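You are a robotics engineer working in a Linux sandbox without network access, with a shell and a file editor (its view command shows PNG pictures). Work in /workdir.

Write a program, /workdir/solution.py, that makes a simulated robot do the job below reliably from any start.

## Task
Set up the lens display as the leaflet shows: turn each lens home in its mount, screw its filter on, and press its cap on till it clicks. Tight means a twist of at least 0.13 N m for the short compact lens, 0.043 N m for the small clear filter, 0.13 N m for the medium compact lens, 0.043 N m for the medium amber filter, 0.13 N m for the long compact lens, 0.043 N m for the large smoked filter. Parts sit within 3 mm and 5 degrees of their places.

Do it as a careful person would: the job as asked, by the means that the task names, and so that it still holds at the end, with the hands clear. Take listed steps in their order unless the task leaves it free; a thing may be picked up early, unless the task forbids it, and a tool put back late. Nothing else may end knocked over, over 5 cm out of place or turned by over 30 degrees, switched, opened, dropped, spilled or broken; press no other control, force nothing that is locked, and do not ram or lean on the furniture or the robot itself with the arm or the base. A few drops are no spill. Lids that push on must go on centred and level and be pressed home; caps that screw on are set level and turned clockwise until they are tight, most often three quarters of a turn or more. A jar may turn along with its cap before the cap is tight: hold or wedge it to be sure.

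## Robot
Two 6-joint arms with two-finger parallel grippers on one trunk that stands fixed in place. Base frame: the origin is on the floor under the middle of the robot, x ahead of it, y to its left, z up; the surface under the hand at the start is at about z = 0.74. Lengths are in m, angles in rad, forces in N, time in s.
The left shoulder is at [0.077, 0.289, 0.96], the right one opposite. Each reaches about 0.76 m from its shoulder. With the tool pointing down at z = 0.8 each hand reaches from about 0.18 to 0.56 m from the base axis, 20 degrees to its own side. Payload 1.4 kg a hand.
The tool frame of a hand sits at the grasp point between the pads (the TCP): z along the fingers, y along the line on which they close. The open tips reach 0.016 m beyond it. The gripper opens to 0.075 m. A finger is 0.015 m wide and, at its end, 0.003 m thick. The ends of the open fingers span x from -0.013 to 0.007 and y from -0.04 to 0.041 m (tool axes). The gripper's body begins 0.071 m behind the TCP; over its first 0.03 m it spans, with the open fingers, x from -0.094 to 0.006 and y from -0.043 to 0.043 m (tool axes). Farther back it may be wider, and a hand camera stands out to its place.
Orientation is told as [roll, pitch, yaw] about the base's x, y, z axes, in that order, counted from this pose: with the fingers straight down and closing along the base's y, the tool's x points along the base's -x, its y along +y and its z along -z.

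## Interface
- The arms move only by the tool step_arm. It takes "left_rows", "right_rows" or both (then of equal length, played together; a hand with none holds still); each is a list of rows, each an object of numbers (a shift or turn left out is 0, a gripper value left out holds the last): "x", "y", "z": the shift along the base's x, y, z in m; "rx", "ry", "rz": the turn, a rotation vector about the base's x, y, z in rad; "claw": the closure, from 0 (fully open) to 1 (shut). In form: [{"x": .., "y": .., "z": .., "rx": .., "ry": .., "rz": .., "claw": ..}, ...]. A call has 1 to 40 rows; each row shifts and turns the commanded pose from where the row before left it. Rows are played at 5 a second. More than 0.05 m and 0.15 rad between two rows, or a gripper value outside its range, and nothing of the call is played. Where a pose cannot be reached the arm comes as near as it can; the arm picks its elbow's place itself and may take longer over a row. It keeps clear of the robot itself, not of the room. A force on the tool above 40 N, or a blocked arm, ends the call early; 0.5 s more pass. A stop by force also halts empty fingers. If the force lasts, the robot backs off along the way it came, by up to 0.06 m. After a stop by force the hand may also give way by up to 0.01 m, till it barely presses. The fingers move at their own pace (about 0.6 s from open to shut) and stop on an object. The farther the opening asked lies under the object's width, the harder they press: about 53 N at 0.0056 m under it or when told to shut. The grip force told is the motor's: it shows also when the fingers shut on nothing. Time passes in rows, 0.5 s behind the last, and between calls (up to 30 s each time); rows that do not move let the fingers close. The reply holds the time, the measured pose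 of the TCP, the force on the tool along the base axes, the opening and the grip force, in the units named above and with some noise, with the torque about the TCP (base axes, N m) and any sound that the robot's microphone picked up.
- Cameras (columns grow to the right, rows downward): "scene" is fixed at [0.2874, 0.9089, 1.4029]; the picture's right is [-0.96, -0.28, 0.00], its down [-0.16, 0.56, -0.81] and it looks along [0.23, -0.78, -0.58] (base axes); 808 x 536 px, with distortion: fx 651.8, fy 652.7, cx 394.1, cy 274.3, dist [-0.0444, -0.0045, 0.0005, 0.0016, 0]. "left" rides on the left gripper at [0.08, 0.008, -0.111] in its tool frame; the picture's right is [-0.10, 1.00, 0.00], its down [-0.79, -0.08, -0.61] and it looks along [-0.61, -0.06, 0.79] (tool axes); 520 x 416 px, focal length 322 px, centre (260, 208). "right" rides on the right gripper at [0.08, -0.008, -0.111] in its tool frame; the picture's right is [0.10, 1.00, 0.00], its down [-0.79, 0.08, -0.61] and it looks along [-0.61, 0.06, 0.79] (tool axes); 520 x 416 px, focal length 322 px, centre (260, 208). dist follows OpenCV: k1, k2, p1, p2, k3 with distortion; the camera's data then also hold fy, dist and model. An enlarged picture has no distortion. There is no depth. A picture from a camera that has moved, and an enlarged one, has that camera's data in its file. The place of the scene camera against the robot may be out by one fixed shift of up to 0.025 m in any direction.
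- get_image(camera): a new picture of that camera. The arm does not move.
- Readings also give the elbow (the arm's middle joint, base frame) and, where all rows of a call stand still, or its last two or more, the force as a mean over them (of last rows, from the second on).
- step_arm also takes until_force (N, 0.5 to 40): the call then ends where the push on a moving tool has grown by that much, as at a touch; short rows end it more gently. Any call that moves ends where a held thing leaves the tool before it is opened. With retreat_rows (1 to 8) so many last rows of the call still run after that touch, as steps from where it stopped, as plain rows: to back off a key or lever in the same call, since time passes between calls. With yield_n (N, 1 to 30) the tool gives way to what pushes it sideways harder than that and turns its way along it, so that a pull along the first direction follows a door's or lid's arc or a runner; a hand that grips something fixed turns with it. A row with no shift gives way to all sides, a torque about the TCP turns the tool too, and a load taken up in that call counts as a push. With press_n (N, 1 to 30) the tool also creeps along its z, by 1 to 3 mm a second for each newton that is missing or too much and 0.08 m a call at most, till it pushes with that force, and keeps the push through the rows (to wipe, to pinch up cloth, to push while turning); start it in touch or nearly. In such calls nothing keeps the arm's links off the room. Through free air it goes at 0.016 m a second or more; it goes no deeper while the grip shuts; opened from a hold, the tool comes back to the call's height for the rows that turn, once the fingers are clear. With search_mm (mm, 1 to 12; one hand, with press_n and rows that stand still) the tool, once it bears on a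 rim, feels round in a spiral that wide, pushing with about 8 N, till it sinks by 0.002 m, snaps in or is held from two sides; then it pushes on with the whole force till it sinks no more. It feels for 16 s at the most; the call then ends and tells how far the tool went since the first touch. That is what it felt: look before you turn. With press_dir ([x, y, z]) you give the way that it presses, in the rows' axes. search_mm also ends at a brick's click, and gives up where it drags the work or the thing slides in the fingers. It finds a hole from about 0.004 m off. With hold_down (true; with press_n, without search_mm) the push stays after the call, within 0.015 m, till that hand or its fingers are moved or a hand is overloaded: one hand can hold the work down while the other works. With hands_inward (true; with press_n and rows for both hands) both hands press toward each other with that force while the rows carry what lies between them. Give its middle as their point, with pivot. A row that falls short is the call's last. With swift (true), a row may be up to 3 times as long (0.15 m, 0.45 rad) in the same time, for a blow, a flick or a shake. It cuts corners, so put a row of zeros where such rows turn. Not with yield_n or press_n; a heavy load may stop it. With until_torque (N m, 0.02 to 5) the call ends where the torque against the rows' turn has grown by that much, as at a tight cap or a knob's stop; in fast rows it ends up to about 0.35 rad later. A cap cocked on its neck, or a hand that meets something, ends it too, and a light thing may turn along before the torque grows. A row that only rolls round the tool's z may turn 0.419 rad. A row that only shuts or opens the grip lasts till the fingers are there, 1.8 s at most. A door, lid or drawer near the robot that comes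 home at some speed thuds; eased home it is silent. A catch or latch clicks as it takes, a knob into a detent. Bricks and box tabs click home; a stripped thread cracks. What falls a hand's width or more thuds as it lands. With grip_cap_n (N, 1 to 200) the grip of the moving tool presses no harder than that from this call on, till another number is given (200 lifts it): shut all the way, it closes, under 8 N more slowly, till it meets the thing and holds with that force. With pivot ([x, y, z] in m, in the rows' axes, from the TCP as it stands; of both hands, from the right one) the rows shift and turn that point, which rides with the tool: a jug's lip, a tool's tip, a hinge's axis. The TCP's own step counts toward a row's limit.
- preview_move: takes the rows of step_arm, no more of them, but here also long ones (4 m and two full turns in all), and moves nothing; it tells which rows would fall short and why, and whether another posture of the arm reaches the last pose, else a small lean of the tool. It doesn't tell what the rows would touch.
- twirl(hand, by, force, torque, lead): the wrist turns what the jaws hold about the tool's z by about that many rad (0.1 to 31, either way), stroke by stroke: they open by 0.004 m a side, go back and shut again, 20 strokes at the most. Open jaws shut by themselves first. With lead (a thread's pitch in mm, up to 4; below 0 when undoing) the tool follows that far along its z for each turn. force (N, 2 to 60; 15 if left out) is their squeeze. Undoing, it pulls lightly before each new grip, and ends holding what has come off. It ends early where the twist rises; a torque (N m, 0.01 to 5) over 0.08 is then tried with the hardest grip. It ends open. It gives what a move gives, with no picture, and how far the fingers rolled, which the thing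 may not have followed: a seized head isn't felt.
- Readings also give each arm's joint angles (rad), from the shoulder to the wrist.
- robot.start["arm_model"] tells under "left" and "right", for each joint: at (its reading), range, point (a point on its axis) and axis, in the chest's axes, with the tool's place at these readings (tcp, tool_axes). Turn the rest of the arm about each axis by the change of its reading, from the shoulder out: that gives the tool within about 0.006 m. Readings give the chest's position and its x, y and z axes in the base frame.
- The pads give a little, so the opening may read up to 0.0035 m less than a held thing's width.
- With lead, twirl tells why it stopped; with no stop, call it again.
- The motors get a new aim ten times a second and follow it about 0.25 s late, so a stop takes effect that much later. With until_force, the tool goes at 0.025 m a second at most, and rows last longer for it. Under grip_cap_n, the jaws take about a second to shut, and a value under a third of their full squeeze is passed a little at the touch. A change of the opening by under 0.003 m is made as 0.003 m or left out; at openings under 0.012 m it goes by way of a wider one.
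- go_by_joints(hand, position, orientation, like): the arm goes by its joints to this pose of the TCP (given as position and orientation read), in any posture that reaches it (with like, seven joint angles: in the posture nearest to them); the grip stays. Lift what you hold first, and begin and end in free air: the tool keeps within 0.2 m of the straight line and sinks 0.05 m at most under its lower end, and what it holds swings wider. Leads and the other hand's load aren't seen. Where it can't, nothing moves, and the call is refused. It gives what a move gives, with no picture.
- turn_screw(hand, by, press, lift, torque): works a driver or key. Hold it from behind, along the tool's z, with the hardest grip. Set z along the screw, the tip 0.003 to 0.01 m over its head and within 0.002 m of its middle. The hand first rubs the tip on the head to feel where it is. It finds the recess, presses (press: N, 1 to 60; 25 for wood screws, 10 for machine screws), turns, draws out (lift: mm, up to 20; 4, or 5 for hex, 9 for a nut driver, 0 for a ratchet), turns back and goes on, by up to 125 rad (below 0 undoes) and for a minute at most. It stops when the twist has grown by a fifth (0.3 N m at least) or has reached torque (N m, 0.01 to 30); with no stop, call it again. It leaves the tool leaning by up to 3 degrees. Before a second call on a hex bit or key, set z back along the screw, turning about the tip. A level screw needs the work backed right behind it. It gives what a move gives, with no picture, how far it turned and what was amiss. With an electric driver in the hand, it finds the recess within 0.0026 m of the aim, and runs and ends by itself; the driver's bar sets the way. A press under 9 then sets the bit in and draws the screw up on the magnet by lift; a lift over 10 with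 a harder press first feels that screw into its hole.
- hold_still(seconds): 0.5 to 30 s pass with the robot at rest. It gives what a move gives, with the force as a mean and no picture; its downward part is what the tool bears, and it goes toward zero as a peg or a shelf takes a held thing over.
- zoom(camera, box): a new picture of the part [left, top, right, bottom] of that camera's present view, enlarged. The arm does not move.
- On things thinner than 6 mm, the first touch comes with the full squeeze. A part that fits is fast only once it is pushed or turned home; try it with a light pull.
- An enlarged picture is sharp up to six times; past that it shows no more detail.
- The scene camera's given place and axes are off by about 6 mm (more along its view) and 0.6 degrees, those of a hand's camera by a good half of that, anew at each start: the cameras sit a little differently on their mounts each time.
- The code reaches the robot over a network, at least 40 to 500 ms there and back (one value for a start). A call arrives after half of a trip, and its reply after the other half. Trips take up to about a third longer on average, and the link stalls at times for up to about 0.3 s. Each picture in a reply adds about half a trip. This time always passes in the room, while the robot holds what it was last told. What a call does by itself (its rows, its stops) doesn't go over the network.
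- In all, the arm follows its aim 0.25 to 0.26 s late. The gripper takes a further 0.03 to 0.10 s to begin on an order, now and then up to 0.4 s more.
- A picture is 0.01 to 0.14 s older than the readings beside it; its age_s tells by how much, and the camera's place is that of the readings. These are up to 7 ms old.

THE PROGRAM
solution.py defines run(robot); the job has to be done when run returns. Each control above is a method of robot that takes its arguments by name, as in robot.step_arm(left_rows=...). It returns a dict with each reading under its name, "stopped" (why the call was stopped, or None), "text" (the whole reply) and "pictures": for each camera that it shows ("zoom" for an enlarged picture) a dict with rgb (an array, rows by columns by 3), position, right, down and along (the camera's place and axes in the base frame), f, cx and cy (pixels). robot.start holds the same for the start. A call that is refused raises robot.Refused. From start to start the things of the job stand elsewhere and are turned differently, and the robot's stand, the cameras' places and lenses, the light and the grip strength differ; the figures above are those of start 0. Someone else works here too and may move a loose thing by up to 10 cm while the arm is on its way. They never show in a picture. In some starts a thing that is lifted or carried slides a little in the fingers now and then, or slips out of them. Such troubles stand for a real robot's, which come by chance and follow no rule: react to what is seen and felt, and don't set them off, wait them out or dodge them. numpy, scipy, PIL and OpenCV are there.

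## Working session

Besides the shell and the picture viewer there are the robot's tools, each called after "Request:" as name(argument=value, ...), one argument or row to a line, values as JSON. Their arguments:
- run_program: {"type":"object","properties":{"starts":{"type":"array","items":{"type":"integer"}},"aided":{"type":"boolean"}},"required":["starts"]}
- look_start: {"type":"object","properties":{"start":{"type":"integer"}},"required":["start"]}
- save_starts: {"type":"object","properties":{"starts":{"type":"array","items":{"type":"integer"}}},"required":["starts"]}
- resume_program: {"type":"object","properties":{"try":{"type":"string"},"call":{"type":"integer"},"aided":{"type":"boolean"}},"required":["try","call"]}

Start 0 reads:
clock: 0.0
left_position: [0.3203, 0.0914, 0.9617]
left_orientation: [-0.01, -0.004, -0.003]
left_ft_force: [0.2, -0.5, 0.3]
left_wrist_torque: [0.0, 0.02, 0.0]
left_finger_gap: 0.075
left_grasp_force: 0.0
left_joint angles: [0.599, 0.368, 0.0, 1.459, 1.306, 1.564, 0.595]
left_elbow: [0.1549, 0.2349, 1.2059]
right_position: [0.3254, -0.2226, 0.9606]
right_orientation: [0.01, -0.002, 0.002]
right_ft_force: [0.1, -1.3, 0.0]
right_wrist_torque: [-0.02, 0.02, 0.01]
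right_finger_gap: 0.075
right_grasp_force: 0.1
right_joint angles: [0.241, 0.176, 0.0, 1.709, 1.251, 1.562, 0.239]
right_elbow: [0.1252, -0.284, 1.2199]
chest position: [0.0, -0.0001, 0.9598]
chest axes: [[1.0, 0.0, 0.0], [0.0, 1.0, 0.0], [0.0, 0.0, 1.0]]
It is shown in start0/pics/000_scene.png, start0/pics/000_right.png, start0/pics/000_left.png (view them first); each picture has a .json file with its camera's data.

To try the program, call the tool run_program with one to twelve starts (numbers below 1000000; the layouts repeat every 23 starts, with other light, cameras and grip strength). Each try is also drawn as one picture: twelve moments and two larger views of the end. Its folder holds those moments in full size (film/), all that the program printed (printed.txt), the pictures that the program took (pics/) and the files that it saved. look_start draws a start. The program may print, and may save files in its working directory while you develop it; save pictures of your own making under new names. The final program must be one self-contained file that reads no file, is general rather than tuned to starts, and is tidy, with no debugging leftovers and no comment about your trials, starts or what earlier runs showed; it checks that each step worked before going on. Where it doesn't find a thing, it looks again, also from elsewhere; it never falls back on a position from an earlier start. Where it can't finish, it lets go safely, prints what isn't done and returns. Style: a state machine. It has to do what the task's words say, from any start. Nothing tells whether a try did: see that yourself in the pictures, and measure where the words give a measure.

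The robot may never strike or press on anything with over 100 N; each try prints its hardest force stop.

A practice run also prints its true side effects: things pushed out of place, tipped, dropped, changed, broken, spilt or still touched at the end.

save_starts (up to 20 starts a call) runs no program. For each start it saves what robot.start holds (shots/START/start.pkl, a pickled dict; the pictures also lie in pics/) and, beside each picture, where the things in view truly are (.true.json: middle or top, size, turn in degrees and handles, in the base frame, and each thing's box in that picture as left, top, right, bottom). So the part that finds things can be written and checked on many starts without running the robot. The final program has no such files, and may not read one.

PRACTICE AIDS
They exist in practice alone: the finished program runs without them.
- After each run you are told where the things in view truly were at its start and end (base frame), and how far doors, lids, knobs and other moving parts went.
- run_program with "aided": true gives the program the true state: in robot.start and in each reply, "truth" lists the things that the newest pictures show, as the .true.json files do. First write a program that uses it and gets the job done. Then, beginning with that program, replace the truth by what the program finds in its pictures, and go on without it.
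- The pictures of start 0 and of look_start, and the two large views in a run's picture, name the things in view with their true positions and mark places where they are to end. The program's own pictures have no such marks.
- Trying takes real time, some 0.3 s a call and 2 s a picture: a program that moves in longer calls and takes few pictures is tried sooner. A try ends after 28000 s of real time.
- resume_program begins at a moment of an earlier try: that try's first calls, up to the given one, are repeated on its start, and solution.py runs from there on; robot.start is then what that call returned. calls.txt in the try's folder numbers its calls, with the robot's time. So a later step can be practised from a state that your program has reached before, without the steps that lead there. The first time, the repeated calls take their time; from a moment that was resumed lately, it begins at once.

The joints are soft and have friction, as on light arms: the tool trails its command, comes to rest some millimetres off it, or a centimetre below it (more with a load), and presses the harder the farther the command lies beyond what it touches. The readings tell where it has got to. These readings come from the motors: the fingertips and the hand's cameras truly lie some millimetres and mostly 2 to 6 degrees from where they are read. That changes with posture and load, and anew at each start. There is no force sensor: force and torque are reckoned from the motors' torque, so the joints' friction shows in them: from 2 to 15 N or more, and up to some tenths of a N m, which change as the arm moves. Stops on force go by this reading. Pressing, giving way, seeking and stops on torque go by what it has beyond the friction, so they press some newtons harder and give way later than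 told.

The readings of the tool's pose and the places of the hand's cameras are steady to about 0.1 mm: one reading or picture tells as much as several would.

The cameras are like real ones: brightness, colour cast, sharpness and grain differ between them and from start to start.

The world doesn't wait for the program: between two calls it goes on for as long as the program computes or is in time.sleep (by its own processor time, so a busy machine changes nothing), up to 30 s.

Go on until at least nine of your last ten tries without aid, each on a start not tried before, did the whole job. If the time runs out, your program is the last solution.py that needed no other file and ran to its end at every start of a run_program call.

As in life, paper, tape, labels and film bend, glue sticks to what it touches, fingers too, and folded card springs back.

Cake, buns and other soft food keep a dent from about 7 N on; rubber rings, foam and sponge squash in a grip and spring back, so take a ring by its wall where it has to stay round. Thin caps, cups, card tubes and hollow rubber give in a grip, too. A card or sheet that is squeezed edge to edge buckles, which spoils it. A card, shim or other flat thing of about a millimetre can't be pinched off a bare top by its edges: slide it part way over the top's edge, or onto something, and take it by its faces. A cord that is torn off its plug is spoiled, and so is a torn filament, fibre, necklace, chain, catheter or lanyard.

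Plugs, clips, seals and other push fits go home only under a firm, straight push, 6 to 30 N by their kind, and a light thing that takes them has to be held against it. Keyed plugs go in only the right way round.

```bash
cd /workdir; ls -laR . | head -50; cat start0/pics/*.json; nproc; free -g; python3 -c "import cv2, scipy, numpy; print(cv2.__version__, scipy.__version__, numpy.__version__)"; pip list 2>/dev/null
```

```text
.:
total 16
drwxr-xr-x  4 agent agent 4096 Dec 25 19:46 .
drwxr-xr-x 22 root  root  4096 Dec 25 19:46 ..
drwxr-xr-x  2 agent agent 4096 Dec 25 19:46 pics
drwxr-xr-x  3 agent agent 4096 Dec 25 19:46 start0

./pics:
total 8
drwxr-xr-x 2 agent agent 4096 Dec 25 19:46 .
drwxr-xr-x 4 agent agent 4096 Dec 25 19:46 ..

./start0:
total 12
drwxr-xr-x 3 agent agent 4096 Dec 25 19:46 .
drwxr-xr-x 4 agent agent 4096 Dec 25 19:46 ..
drwxr-xr-x 2 agent agent 4096 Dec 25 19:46 pics

./start0/pics:
total 1220
drwxr-xr-x 2 agent agent   4096 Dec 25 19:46 .
drwxr-xr-x 3 agent agent   4096 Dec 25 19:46 ..
-rw-r--r-- 1 agent agent    199 Jan  1  1970 000_left.json
-rw-r--r-- 1 agent agent 285479 Jan  1  1970 000_left.png
-rw-r--r-- 1 agent agent    197 Jan  1  1970 000_right.json
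-rw-r--r-- 1 agent agent 309827 Jan  1  1970 000_right.png
-rw-r--r-- 1 agent agent    278 Jan  1  1970 000_scene.json
-rw-r--r-- 1 agent agent 630044 Jan  1  1970 000_scene.png
{"position": [0.2411, 0.1011, 1.0719], "right": [0.1006, 0.9949, -0.0118], "down": [0.7848, -0.0721, 0.6156], "along": [0.6115, -0.0713, -0.788], "f": 322.5, "cx": 260.0, "cy": 208.0, "age_s": 0.037}{"position": [0.2452, -0.2311, 1.072], "right": [-0.1006, 0.9949, 0.0077], "down": [0.7856, 0.0747, 0.6141], "along": [0.6104, 0.0679, -0.7891], "f": 322.5, "cx": 260.0, "cy": 208.0, "age_s": 0.03}{"position": [0.2874, 0.9089, 1.4029], "right": [-0.9609, -0.2771, 0.0], "down": [-0.1609, 0.5579, -0.8142], "along": [0.2256, -0.7823, -0.5806], "f": 651.8, "cx": 394.1, "cy": 274.3, "fy": 652.7, "dist": [-0.0444, -0.0045, 0.0005, 0.0016, 0], "model": "radial", "age_s": 0.069}2
               total        used        free      shared  buff/cache   available
Mem:               3           0           3           0           0           3
Swap:              0           0           0
4.12.0 1.16.1 2.3.5
```

View /workdir/start0/pics/000_scene.png

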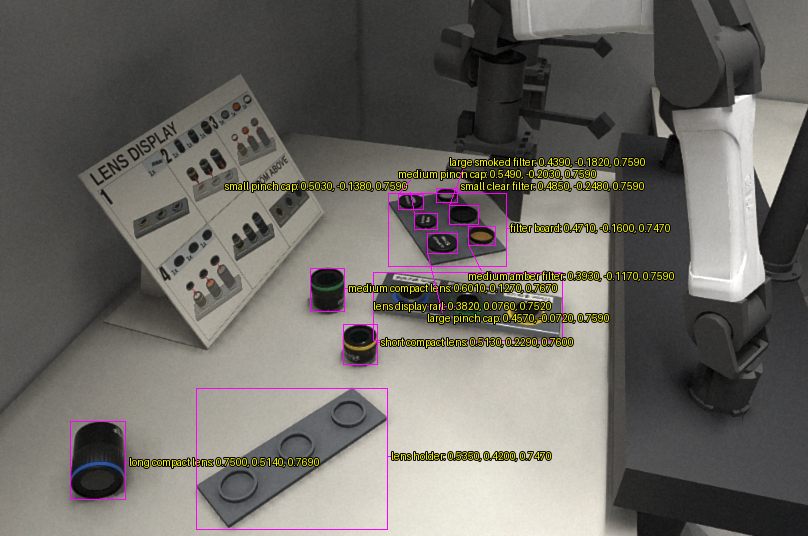

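View /workdir/start0/pics/000_right.png

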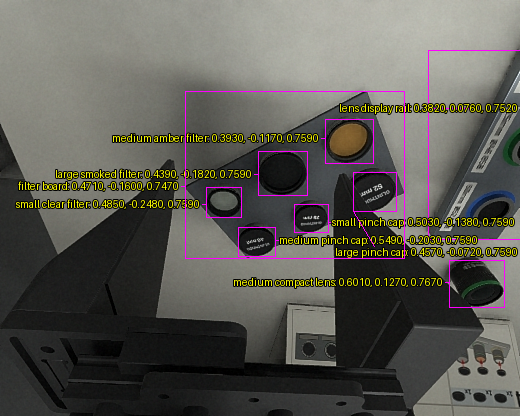

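View /workdir/start0/pics/000_left.png

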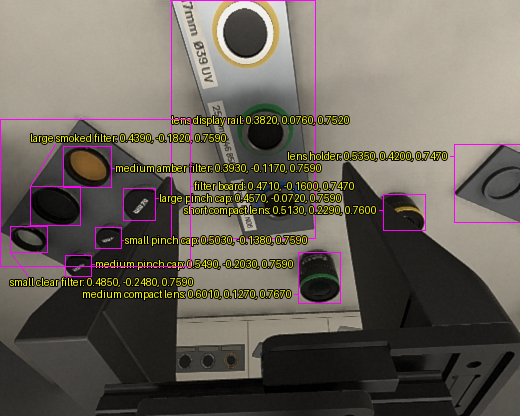

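Request:
save_starts(
  starts=[0,1,2,3,4,5,6,7,8,9,10,11,12,13,14,15,16,17,18,19],
)

```text
shots/0: start.pkl, pics/000_scene.true.json, pics/000_right.true.json, pics/000_left.true.json
shots/1: start.pkl, pics/000_scene.true.json, pics/000_right.true.json, pics/000_left.true.json
shots/2: start.pkl, pics/000_scene.true.json, pics/000_right.true.json, pics/000_left.true.json
shots/3: start.pkl, pics/000_scene.true.json, pics/000_right.true.json, pics/000_left.true.json
shots/4: start.pkl, pics/000_scene.true.json, pics/000_right.true.json, pics/000_left.true.json
shots/5: start.pkl, pics/000_scene.true.json, pics/000_right.true.json, pics/000_left.true.json
shots/6: start.pkl, pics/000_scene.true.json, pics/000_right.true.json, pics/000_left.true.json
shots/7: start.pkl, pics/000_scene.true.json, pics/000_right.true.json, pics/000_left.true.json
shots/8: start.pkl, pics/000_scene.true.json, pics/000_right.true.json, pics/000_left.true.json
shots/9: start.pkl, pics/000_scene.true.json, pics/000_right.true.json, pics/000_left.true.json
shots/10: start.pkl, pics/000_scene.true.json, pics/000_right.true.json, pics/000_left.true.json
shots/11: start.pkl, pics/000_scene.true.json, pics/000_right.true.json, pics/000_left.true.json
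shots/12: start.pkl, pics/000_scene.true.json, pics/000_right.true.json, pics/000_left.true.json
shots/13: start.pkl, pics/000_scene.true.json, pics/000_right.true.json, pics/000_left.true.json
shots/14: start.pkl, pics/000_scene.true.json, pics/000_right.true.json, pics/000_left.true.json
shots/15: start.pkl, pics/000_scene.true.json, pics/000_right.true.json, pics/000_left.true.json
shots/16: start.pkl, pics/000_scene.true.json, pics/000_right.true.json, pics/000_left.true.json
shots/17: start.pkl, pics/000_scene.true.json, pics/000_right.true.json, pics/000_left.true.json
shots/18: start.pkl, pics/000_scene.true.json, pics/000_right.true.json, pics/000_left.true.json
shots/19: start.pkl, pics/000_scene.true.json, pics/000_right.true.json, pics/000_left.true.json
```

```bash
cd /workdir; ls -R shots | head -40; cat shots/0/pics/*scene*.true.json; python3 -c "
import pickle
d=pickle.load(open('shots/0/start.pkl','rb'))
for k,v in d.items():
    if k=='pictures':
        for c,p in v.items(): print(c,{a:(b if a!='rgb' else b.shape) for a,b in p.items()})
    else: print(k,repr(v))
"
```

```text
shots:
0
1
10
11
12
13
14
15
16
17
18
19
2
3
4
5
6
7
8
9

shots/0:
pics
start.pkl

shots/0/pics:
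000_left.json
000_left.png
000_left.true.json
000_right.json
000_right.png
000_right.true.json
000_scene.json
000_scene.png
000_scene.true.json

shots/1:
pics
start.pkl
{"time_s": 0.0, "things": [{"name": "lens display rail", "centre": [0.382, 0.076, 0.752], "size": [0.29, 0.094, 0.024], "yaw": 2.0, "tilt": 0, "foot_top_z": [0.74, 0.764], "box": [373, 272, 562, 340]}, {"name": "short compact lens", "centre": [0.513, 0.229, 0.76], "size": [0.05, 0.05, 0.04], "yaw": 151.0, "tilt": 0, "foot_top_z": [0.74, 0.78], "box": [343, 324, 377, 364]}, {"name": "small clear filter", "centre": [0.485, -0.248, 0.759], "size": [0.042, 0.042, 0.01], "yaw": -85.0, "tilt": 0, "foot_top_z": [0.754, 0.764], "box": [436, 188, 457, 202]}, {"name": "small pinch cap", "centre": [0.503, -0.138, 0.759], "size": [0.042, 0.042, 0.009], "yaw": -80.0, "tilt": 0, "foot_top_z": [0.754, 0.763], "box": [414, 213, 437, 229]}, {"name": "medium compact lens", "centre": [0.601, 0.127, 0.767], "size": [0.054, 0.054, 0.054], "yaw": -83.0, "tilt": 0, "foot_top_z": [0.74, 0.794], "box": [310, 268, 344, 311]}, {"name": "medium amber filter", "centre": [0.393, -0.117, 0.759], "size": [0.049, 0.049, 0.01], "yaw": -65.0, "tilt": 0, "foot_top_z": [0.754, 0.763], "box": [468, 226, 495, 245]}, {"name": "medium pinch cap", "centre": [0.549, -0.203, 0.759], "size": [0.049, 0.049, 0.009], "yaw": -66.0, "tilt": 0, "foot_top_z": [0.754, 0.763], "box": [398, 194, 423, 209]}, {"name": "long compact lens", "centre": [0.75, 0.514, 0.769], "size": [0.058, 0.058, 0.078], "yaw": -56.0, "tilt": 90, "foot_top_z": [0.74, 0.798], "box": [70, 421, 125, 499]}, {"name": "large smoked filter", "centre": [0.439, -0.182, 0.759], "size": [0.055, 0.055, 0.01], "yaw": -45.0, "tilt": 0, "foot_top_z": [0.754, 0.763], "box": [449, 205, 478, 224]},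 {"name": "large pinch cap", "centre": [0.457, -0.072, 0.759], "size": [0.055, 0.055, 0.009], "yaw": -52.0, "tilt": 0, "foot_top_z": [0.754, 0.763], "box": [427, 233, 457, 253]}, {"name": "filter board", "centre": [0.471, -0.16, 0.747], "size": [0.232, 0.148, 0.014], "yaw": -55.0, "tilt": 0, "foot_top_z": [0.74, 0.754], "box": [388, 193, 506, 266]}, {"name": "lens holder", "centre": [0.535, 0.42, 0.747], "size": [0.24, 0.072, 0.015], "yaw": -122.0, "tilt": 0, "foot_top_z": [0.74, 0.755], "box": [196, 388, 387, 529]}]}stopped None
text 'clock: 0.0\nleft_position: [0.3203, 0.0914, 0.9617]\nleft_orientation: [-0.01, -0.004, -0.003]\nleft_ft_force: [0.2, -0.5, 0.3]\nleft_wrist_torque: [0.0, 0.02, 0.0]\nleft_finger_gap: 0.075\nleft_grasp_force: 0.0\nleft_joint angles: [0.599, 0.368, 0.0, 1.459, 1.306, 1.564, 0.595]\nleft_elbow: [0.1549, 0.2349, 1.2059]\nright_position: [0.3254, -0.2226, 0.9606]\nright_orientation: [0.01, -0.002, 0.002]\nright_ft_force: [0.1, -1.3, 0.0]\nright_wrist_torque: [-0.02, 0.02, 0.01]\nright_finger_gap: 0.075\nright_grasp_force: 0.1\nright_joint angles: [0.241, 0.176, 0.0, 1.709, 1.251, 1.562, 0.239]\nright_elbow: [0.1252, -0.284, 1.2199]\nchest position: [0.0, -0.0001, 0.9598]\nchest axes: [[1.0, 0.0, 0.0], [0.0, 1.0, 0.0], [0.0, 0.0, 1.0]]'
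clock 0.0
left_position [0.3203, 0.0914, 0.9617]
left_orientation [-0.01, -0.004, -0.003]
left_ft_force [0.2, -0.5, 0.3]
left_wrist_torque [0.0, 0.02, 0.0]
left_finger_gap 0.075
left_grasp_force 0.0
left_joint angles [0.599, 0.368, 0.0, 1.459, 1.306, 1.564, 0.595]
left_elbow [0.1549, 0.2349, 1.2059]
right_position [0.3254, -0.2226, 0.9606]
right_orientation [0.01, -0.002, 0.002]
right_ft_force [0.1, -1.3, 0.0]
right_wrist_torque [-0.02, 0.02, 0.01]
right_finger_gap 0.075
right_grasp_force 0.1
right_joint angles [0.241, 0.176, 0.0, 1.709, 1.251, 1.562, 0.239]
right_elbow [0.1252, -0.284, 1.2199]
chest position [0.0, -0.0001, 0.9598]
chest axes [[1.0, 0.0, 0.0], [0.0, 1.0, 0.0], [0.0, 0.0, 1.0]]
scene {'position': array([0.2874, 0.9089, 1.4029]), 'right': array([-0.9609, -0.2771,  0.    ]), 'down': array([-0.1609,  0.5579, -0.8142]), 'along': array([ 0.2256, -0.7823, -0.5806]), 'f': 651.8, 'cx': 394.1, 'cy': 274.3, 'fy': 652.7, 'dist': array([-0.0444, -0.0045,  0.0005,  0.0016,  0.    ]), 'model': 'radial', 'age_s': 0.069, 'rgb': (536, 808, 3)}
right {'position': array([ 0.2452, -0.2311,  1.072 ]), 'right': array([-0.1006,  0.9949,  0.0077]), 'down': array([0.7856, 0.0747, 0.6141]), 'along': array([ 0.6104,  0.0679, -0.7891]), 'f': 322.5, 'cx': 260.0, 'cy': 208.0, 'age_s': 0.03, 'rgb': (416, 520, 3)}
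left {'position': array([0.2411, 0.1011, 1.0719]), 'right': array([ 0.1006,  0.9949, -0.0118]), 'down': array([ 0.7848, -0.0721,  0.6156]), 'along': array([ 0.6115, -0.0713, -0.788 ]), 'f': 322.5, 'cx': 260.0, 'cy': 208.0, 'age_s': 0.037, 'rgb': (416, 520, 3)}
arm_model {'left': {'at': [0.5983, 0.36826, 0.0, 1.45962, 1.30551, 1.56382, 0.59428], 'range': [[-2.58309, 3.01942], [-1.53589, 2.05949], [0.0, 0.0], [0.03491, 3.05433], [-1.53589, 1.53589], [0.03491, 3.10669], [-2.05949, 2.05949]], 'point': [[0.06, 0.3, -0.0409], [0.0765, 0.2887, 0.0], [0.0765, 0.2887, 0.0], [0.155, 0.2352, 0.2463], [0.3634, 0.0931, 0.242], [0.3966, 0.0706, 0.1684], [0.364, 0.0924, 0.1327]], 'axis': [[0.0, 0.0, -1.0], [0.5633, 0.8263, 0.0], [0.0, 0.0, 0.0], [0.5633, 0.8263, 0.0], [0.5633, 0.8263, 0.0], [0.8262, -0.5633, 0.0082], [-0.0028, 0.0104, 0.9999]], 'slides': [False, False, False, False, False, False, False], 'tcp': [0.3204, 0.0912, 0.0016], 'tool_axes': [[-1.0, 0.004, -0.0028], [0.004, 0.9999, -0.0104], [0.0028, -0.0104, -0.9999]]}, 'right': {'at': [0.2412, 0.1768, 0.0, 1.7092, 1.25158, 1.56172, 0.23911], 'range': [[-2.58309, 3.01942], [-1.53589, 2.05949], [0.0, 0.0], [0.03491, 3.05433], [-1.53589, 1.53589], [0.03491, 3.10669], [-2.05949, 2.05949]], 'point': [[0.06, -0.3, -0.0409], [0.0794, -0.2952, 0.0], [0.0794, -0.2952, 0.0], [0.1245, -0.2841, 0.2599], [0.3688, -0.224, 0.241], [0.4074, -0.2145, 0.1671], [0.3691, -0.2236, 0.1317]], 'axis': [[0.0, 0.0, 1.0], [-0.239, 0.971, 0.0], [0.0, 0.0, 0.0], [-0.239, 0.971, 0.0], [-0.239, 0.971, 0.0], [-0.971, -0.239, -0.0039], [0.0016, 0.0098, -1.0]], 'slides': [False, False, False, False, False, False, False], 'tcp': [0.3253, -0.2224, 0.0006], 'tool_axes': [[-1.0, -0.0022, -0.0016], [-0.0022, 1.0, 0.0098], [0.0016, 0.0098, -1.0]]}}
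```

Request:
save_starts(
  starts=[20,21,22,23,24,25,26,27,28,29,30,31,32,33,34,35,36,37,38,39],
)

```text
shots/20: start.pkl, pics/000_scene.true.json, pics/000_right.true.json, pics/000_left.true.json
shots/21: start.pkl, pics/000_scene.true.json, pics/000_right.true.json, pics/000_left.true.json
shots/22: start.pkl, pics/000_scene.true.json, pics/000_right.true.json, pics/000_left.true.json
shots/23: start.pkl, pics/000_scene.true.json, pics/000_right.true.json, pics/000_left.true.json
shots/24: start.pkl, pics/000_scene.true.json, pics/000_right.true.json, pics/000_left.true.json
shots/25: start.pkl, pics/000_scene.true.json, pics/000_right.true.json, pics/000_left.true.json
shots/26: start.pkl, pics/000_scene.true.json, pics/000_right.true.json, pics/000_left.true.json
shots/27: start.pkl, pics/000_scene.true.json, pics/000_right.true.json, pics/000_left.true.json
shots/28: start.pkl, pics/000_scene.true.json, pics/000_right.true.json, pics/000_left.true.json
shots/29: start.pkl, pics/000_scene.true.json, pics/000_right.true.json, pics/000_left.true.json
shots/30: start.pkl, pics/000_scene.true.json, pics/000_right.true.json, pics/000_left.true.json
shots/31: start.pkl, pics/000_scene.true.json, pics/000_right.true.json, pics/000_left.true.json
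shots/32: start.pkl, pics/000_scene.true.json, pics/000_right.true.json, pics/000_left.true.json
shots/33: start.pkl, pics/000_scene.true.json, pics/000_right.true.json, pics/000_left.true.json
shots/34: start.pkl, pics/000_scene.true.json, pics/000_right.true.json, pics/000_left.true.json
shots/35: start.pkl, pics/000_scene.true.json, pics/000_right.true.json, pics/000_left.true.json
shots/36: start.pkl, pics/000_scene.true.json, pics/000_right.true.json, pics/000_left.true.json
shots/37: start.pkl, pics/000_scene.true.json, pics/000_right.true.json, pics/000_left.true.json
shots/38: start.pkl, pics/000_scene.true.json, pics/000_right.true.json, pics/000_left.true.json
shots/39: start.pkl, pics/000_scene.true.json, pics/000_right.true.json, pics/000_left.true.json
```

```bash
cd /workdir; mkdir -p v; cat > mont.py <<'E'
import cv2,sys,numpy as np
def mont(files,out,cols=3,scale=1.0,labels=None):
    ims=[cv2.imread(f) if isinstance(f,str) else f for f in files]
    ims=[cv2.resize(i,None,fx=scale,fy=scale,interpolation=cv2.INTER_AREA if scale<1 else cv2.INTER_CUBIC) for i in ims]
    h=max(i.shape[0] for i in ims); w=max(i.shape[1] for i in ims)
    rows=(len(ims)+cols-1)//cols
    M=np.zeros((rows*h,cols*w,3),np.uint8)
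    for k,i in enumerate(ims):
        i=i.copy()
        if labels: cv2.putText(i,str(labels[k]),(5,18),0,0.55,(0,255,255),1,cv2.LINE_AA)
        M[k//cols*h:k//cols*h+i.shape[0],k%cols*w:k%cols*w+i.shape[1]]=i
    cv2.imwrite(out,M)
E
python3 -c "
from mont import *
mont([f'shots/{i}/pics/000_scene.png' for i in range(12)],'v/a.png',3,0.8,list(range(12)))
mont([f'shots/{i}/pics/000_scene.png' for i in range(12,24)],'v/b.png',3,0.8,list(range(12,24)))
"
python3 -c "
import json
for s in range(25):
    T={}
    for c in ('scene','left','right'):
        for t in json.load(open(f'shots/{s}/pics/000_{c}.true.json'))['things']: T[t['name']]=t
    print(s,len(T))
    for n,t in sorted(T.items()):
        if 'lens' in n or 'board' in n or not ('filter' in n or 'cap' in n): print('   ',n,t['centre'],t['size'],t['yaw'],t['tilt'])
"
```

```text
0 12
    filter board [0.471, -0.16, 0.747] [0.232, 0.148, 0.014] -55.0 0
    lens display rail [0.382, 0.076, 0.752] [0.29, 0.094, 0.024] 2.0 0
    lens holder [0.535, 0.42, 0.747] [0.24, 0.072, 0.015] -122.0 0
    long compact lens [0.75, 0.514, 0.769] [0.058, 0.058, 0.078] -56.0 90
    medium compact lens [0.601, 0.127, 0.767] [0.054, 0.054, 0.054] -83.0 0
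    short compact lens [0.513, 0.229, 0.76] [0.05, 0.05, 0.04] 151.0 0
1 12
    filter board [0.5, -0.316, 0.747] [0.232, 0.148, 0.014] -72.0 0
    lens display rail [0.567, 0.031, 0.752] [0.29, 0.094, 0.024] 125.0 0
    lens holder [0.591, 0.331, 0.747] [0.24, 0.072, 0.015] -133.0 0
    long compact lens [0.641, 0.272, 0.769] [0.058, 0.058, 0.078] -130.0 90
    medium compact lens [0.688, 0.483, 0.767] [0.054, 0.054, 0.054] 142.0 90
    short compact lens [0.402, 0.322, 0.76] [0.05, 0.05, 0.04] 156.0 0
2 13
    filter board [0.518, -0.114, 0.747] [0.232, 0.148, 0.014] -37.0 0
    leaflet [0.802, 0.206, 0.873] [0.42, 0.193, 0.265] -92.0 0
    lens display rail [0.427, 0.17, 0.752] [0.29, 0.094, 0.024] 152.0 0
    lens holder [0.535, 0.42, 0.747] [0.24, 0.072, 0.015] -122.0 0
    long compact lens [0.637, 0.285, 0.769] [0.058, 0.058, 0.078] -113.0 90
    medium compact lens [0.454, 0.461, 0.767] [0.054, 0.054, 0.054] -150.0 0
    short compact lens [0.648, 0.399, 0.76] [0.05, 0.05, 0.04] -88.0 0
3 11
    filter board [0.54, -0.217, 0.747] [0.232, 0.148, 0.014] -51.0 0
    lens display rail [0.376, 0.106, 0.752] [0.29, 0.094, 0.024] -38.0 0
    long compact lens [0.645, 0.241, 0.769] [0.058, 0.058, 0.078] 117.0 90
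    medium compact lens [0.533, 0.286, 0.767] [0.054, 0.054, 0.054] -155.0 90
    short compact lens [0.621, 0.018, 0.76] [0.05, 0.05, 0.04] 67.0 0
4 11
    filter board [0.439, -0.314, 0.747] [0.232, 0.148, 0.014] -67.0 0
    lens display rail [0.355, 0.052, 0.752] [0.29, 0.094, 0.024] -11.0 0
    long compact lens [0.593, 0.473, 0.773] [0.058, 0.058, 0.078] 83.0 82
    medium compact lens [0.649, 0.33, 0.767] [0.054, 0.054, 0.054] 29.0 90
    short compact lens [0.601, 0.058, 0.76] [0.05, 0.05, 0.04] -154.0 0
5 11
    filter board [0.426, -0.151, 0.747] [0.232, 0.148, 0.014] -52.0 0
    lens display rail [0.357, 0.151, 0.752] [0.29, 0.094, 0.024] 19.0 0
    long compact lens [0.674, 0.571, 0.769] [0.058, 0.058, 0.078] -90.0 90
    medium compact lens [0.626, 0.171, 0.767] [0.054, 0.054, 0.054] 123.0 0
    short compact lens [0.439, 0.396, 0.76] [0.05, 0.05, 0.04] -125.0 0
6 12
    filter board [0.426, -0.203, 0.747] [0.232, 0.148, 0.014] -33.0 0
    lens display rail [0.512, 0.142, 0.752] [0.29, 0.094, 0.024] 14.0 0
    lens holder [0.517, 0.434, 0.747] [0.24, 0.072, 0.015] -104.0 0
    long compact lens [0.388, 0.295, 0.769] [0.058, 0.058, 0.078] 32.0 90
    medium compact lens [0.626, 0.37, 0.767] [0.054, 0.054, 0.054] 105.0 0
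    short compact lens [0.59, 0.528, 0.765] [0.05, 0.05, 0.04] 78.0 21
7 12
    filter board [0.513, -0.219, 0.747] [0.232, 0.148, 0.014] -73.0 0
    lens display rail [0.431, 0.135, 0.752] [0.29, 0.094, 0.024] -110.0 0
    lens holder [0.535, 0.42, 0.747] [0.24, 0.072, 0.015] -122.0 0
    long compact lens [0.595, 0.218, 0.769] [0.058, 0.058, 0.078] 103.0 90
    medium compact lens [0.36, 0.336, 0.767] [0.054, 0.054, 0.054] 109.0 0
    short compact lens [0.68, 0.307, 0.76] [0.05, 0.05, 0.04] 99.0 0
8 12
    filter board [0.486, -0.302, 0.747] [0.232, 0.148, 0.014] -79.0 0
    lens display rail [0.474, 0.027, 0.752] [0.29, 0.094, 0.024] -172.0 0
    lens holder [0.585, 0.27, 0.747] [0.24, 0.072, 0.015] -122.0 0
    long compact lens [0.644, 0.165, 0.769] [0.058, 0.058, 0.078] 12.0 90
    medium compact lens [0.566, 0.386, 0.767] [0.054, 0.054, 0.054] -86.0 0
    short compact lens [0.691, 0.035, 0.76] [0.05, 0.05, 0.04] -12.0 0
9 12
    filter board [0.455, -0.232, 0.747] [0.232, 0.148, 0.014] -34.0 0
    lens display rail [0.512, 0.101, 0.752] [0.29, 0.094, 0.024] -17.0 0
    lens holder [0.516, 0.375, 0.747] [0.24, 0.072, 0.015] -112.0 0
    long compact lens [0.673, 0.437, 0.769] [0.058, 0.058, 0.078] -52.0 90
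    medium compact lens [0.66, 0.303, 0.767] [0.054, 0.054, 0.054] -149.0 0
    short compact lens [0.476, 0.41, 0.764] [0.05, 0.05, 0.04] -101.0 19
10 12
    filter board [0.501, -0.141, 0.747] [0.232, 0.148, 0.014] -54.0 0
    lens display rail [0.518, 0.132, 0.752] [0.29, 0.094, 0.024] 155.0 0
    lens holder [0.535, 0.42, 0.747] [0.24, 0.072, 0.015] -122.0 0
    long compact lens [0.546, 0.307, 0.769] [0.058, 0.058, 0.078] 50.0 90
    medium compact lens [0.666, 0.304, 0.767] [0.054, 0.054, 0.054] 121.0 0
    short compact lens [0.436, 0.516, 0.76] [0.05, 0.05, 0.04] -112.0 0
11 12
    filter board [0.437, -0.147, 0.747] [0.232, 0.148, 0.014] -57.0 0
    lens display rail [0.416, 0.201, 0.752] [0.29, 0.094, 0.024] 139.0 0
    lens holder [0.535, 0.47, 0.747] [0.24, 0.072, 0.015] -122.0 0
    long compact lens [0.607, 0.434, 0.769] [0.058, 0.058, 0.078] -171.0 90
    medium compact lens [0.635, 0.068, 0.767] [0.054, 0.054, 0.054] 100.0 0
    short compact lens [0.323, 0.383, 0.76] [0.05, 0.05, 0.04] -24.0 0
12 12
    filter board [0.451, -0.195, 0.747] [0.232, 0.148, 0.014] -73.0 0
    lens display rail [0.503, 0.071, 0.752] [0.29, 0.094, 0.024] -174.0 0
    lens holder [0.535, 0.42, 0.747] [0.24, 0.072, 0.015] -122.0 0
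    long compact lens [0.588, 0.268, 0.769] [0.058, 0.058, 0.078] 115.0 90
    medium compact lens [0.7, 0.376, 0.767] [0.054, 0.054, 0.054] 97.0 0
    short compact lens [0.355, 0.189, 0.76] [0.05, 0.05, 0.04] 10.0 0
13 12
    filter board [0.468, -0.233, 0.747] [0.232, 0.148, 0.014] -71.0 0
    lens display rail [0.472, 0.122, 0.752] [0.29, 0.094, 0.024] -91.0 0
    lens holder [0.455, 0.417, 0.747] [0.24, 0.072, 0.015] -121.0 0
    long compact lens [0.381, 0.481, 0.769] [0.058, 0.058, 0.078] 132.0 90
    medium compact lens [0.338, 0.274, 0.767] [0.054, 0.054, 0.054] 145.0 90
    short compact lens [0.577, 0.164, 0.76] [0.05, 0.05, 0.04] 10.0 0
14 12
    filter board [0.503, -0.278, 0.747] [0.232, 0.148, 0.014] -47.0 0
    lens display rail [0.54, 0.056, 0.752] [0.29, 0.094, 0.024] 15.0 0
    lens holder [0.585, 0.37, 0.747] [0.24, 0.072, 0.015] -122.0 0
    long compact lens [0.652, 0.249, 0.769] [0.058, 0.058, 0.078] -147.0 90
    medium compact lens [0.767, 0.374, 0.767] [0.054, 0.054, 0.054] -167.0 0
    short compact lens [0.458, 0.399, 0.76] [0.05, 0.05, 0.04] 44.0 0
15 12
    filter board [0.511, -0.176, 0.747] [0.232, 0.148, 0.014] -77.0 0
    lens display rail [0.482, 0.132, 0.752] [0.29, 0.094, 0.024] -63.0 0
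    lens holder [0.535, 0.42, 0.747] [0.24, 0.072, 0.015] -122.0 0
    long compact lens [0.681, 0.513, 0.769] [0.058, 0.058, 0.078] -92.0 90
    medium compact lens [0.601, 0.347, 0.767] [0.054, 0.054, 0.054] 95.0 0
    short compact lens [0.69, 0.419, 0.76] [0.05, 0.05, 0.04] 23.0 0
16 11
    filter board [0.496, -0.195, 0.747] [0.232, 0.148, 0.014] -81.0 0
    lens display rail [0.474, 0.047, 0.752] [0.29, 0.094, 0.024] -10.0 0
    long compact lens [0.656, 0.465, 0.769] [0.058, 0.058, 0.078] 38.0 90
    medium compact lens [0.351, 0.242, 0.767] [0.054, 0.054, 0.054] -63.0 0
    short compact lens [0.575, 0.272, 0.76] [0.05, 0.05, 0.04] 24.0 0
17 12
    filter board [0.423, -0.267, 0.747] [0.232, 0.148, 0.014] -81.0 0
    lens display rail [0.463, 0.007, 0.752] [0.29, 0.094, 0.024] -8.0 0
    lens holder [0.535, 0.37, 0.747] [0.24, 0.072, 0.015] -122.0 0
    long compact lens [0.638, 0.301, 0.769] [0.058, 0.058, 0.078] 158.0 90
    medium compact lens [0.643, 0.187, 0.767] [0.054, 0.054, 0.054] 169.0 0
    short compact lens [0.432, 0.202, 0.76] [0.05, 0.05, 0.04] 118.0 0
18 11
    lens display rail [0.511, 0.025, 0.752] [0.29, 0.094, 0.024] 4.0 0
    lens holder [0.535, 0.37, 0.747] [0.24, 0.072, 0.015] -122.0 0
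    long compact lens [0.737, 0.265, 0.769] [0.058, 0.058, 0.078] 91.0 90
    medium compact lens [0.37, 0.203, 0.767] [0.054, 0.054, 0.054] 53.0 0
    short compact lens [0.653, 0.187, 0.76] [0.05, 0.05, 0.04] 57.0 0
19 12
    filter board [0.437, -0.202, 0.747] [0.232, 0.148, 0.014] -47.0 0
    lens display rail [0.387, 0.103, 0.752] [0.29, 0.094, 0.024] -172.0 0
    lens holder [0.535, 0.42, 0.747] [0.24, 0.072, 0.015] -122.0 0
    long compact lens [0.56, 0.252, 0.769] [0.058, 0.058, 0.078] -172.0 90
    medium compact lens [0.432, 0.418, 0.767] [0.054, 0.054, 0.054] 112.0 0
    short compact lens [0.666, 0.278, 0.76] [0.05, 0.05, 0.04] 137.0 0
20 12
    filter board [0.492, -0.278, 0.747] [0.232, 0.148, 0.014] -54.0 0
    lens display rail [0.476, 0.074, 0.752] [0.29, 0.094, 0.024] 95.0 0
    lens holder [0.535, 0.37, 0.747] [0.24, 0.072, 0.015] -122.0 0
    long compact lens [0.393, 0.488, 0.769] [0.058, 0.058, 0.078] 87.0 90
    medium compact lens [0.343, 0.279, 0.767] [0.054, 0.054, 0.054] -165.0 0
    short compact lens [0.71, 0.402, 0.76] [0.05, 0.05, 0.04] 156.0 0
21 12
    filter board [0.449, -0.106, 0.747] [0.232, 0.148, 0.014] -54.0 0
    lens display rail [0.384, 0.126, 0.752] [0.29, 0.094, 0.024] 8.0 0
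    lens holder [0.535, 0.47, 0.747] [0.24, 0.072, 0.015] -122.0 0
    long compact lens [0.785, 0.489, 0.769] [0.058, 0.058, 0.078] -47.0 90
    medium compact lens [0.683, 0.525, 0.767] [0.054, 0.054, 0.054] 111.0 0
    short compact lens [0.604, 0.162, 0.76] [0.05, 0.05, 0.04] -155.0 0
22 12
    filter board [0.448, -0.136, 0.747] [0.232, 0.148, 0.014] -39.0 0
    lens display rail [0.399, 0.104, 0.752] [0.29, 0.094, 0.024] -179.0 0
    lens holder [0.568, 0.286, 0.747] [0.24, 0.072, 0.015] -135.0 0
    long compact lens [0.405, 0.192, 0.769] [0.058, 0.058, 0.078] -133.0 90
    medium compact lens [0.436, 0.457, 0.767] [0.054, 0.054, 0.054] 172.0 0
    short compact lens [0.58, 0.478, 0.76] [0.05, 0.05, 0.04] 160.0 0
23 11
    filter board [0.471, -0.16, 0.747] [0.232, 0.148, 0.014] -55.0 0
    lens display rail [0.382, 0.076, 0.752] [0.29, 0.094, 0.024] 2.0 0
    long compact lens [0.75, 0.514, 0.769] [0.058, 0.058, 0.078] -56.0 90
    medium compact lens [0.601, 0.127, 0.767] [0.054, 0.054, 0.054] -83.0 0
    short compact lens [0.513, 0.229, 0.76] [0.05, 0.05, 0.04] 151.0 0
24 11
    filter board [0.5, -0.316, 0.747] [0.232, 0.148, 0.014] -72.0 0
    lens display rail [0.567, 0.031, 0.752] [0.29, 0.094, 0.024] 125.0 0
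    lens holder [0.591, 0.331, 0.747] [0.24, 0.072, 0.015] -133.0 0
    long compact lens [0.641, 0.272, 0.769] [0.058, 0.058, 0.078] -130.0 90
    medium compact lens [0.688, 0.483, 0.767] [0.054, 0.054, 0.054] 142.0 90
    short compact lens [0.402, 0.322, 0.76] [0.05, 0.05, 0.04] 156.0 0
```

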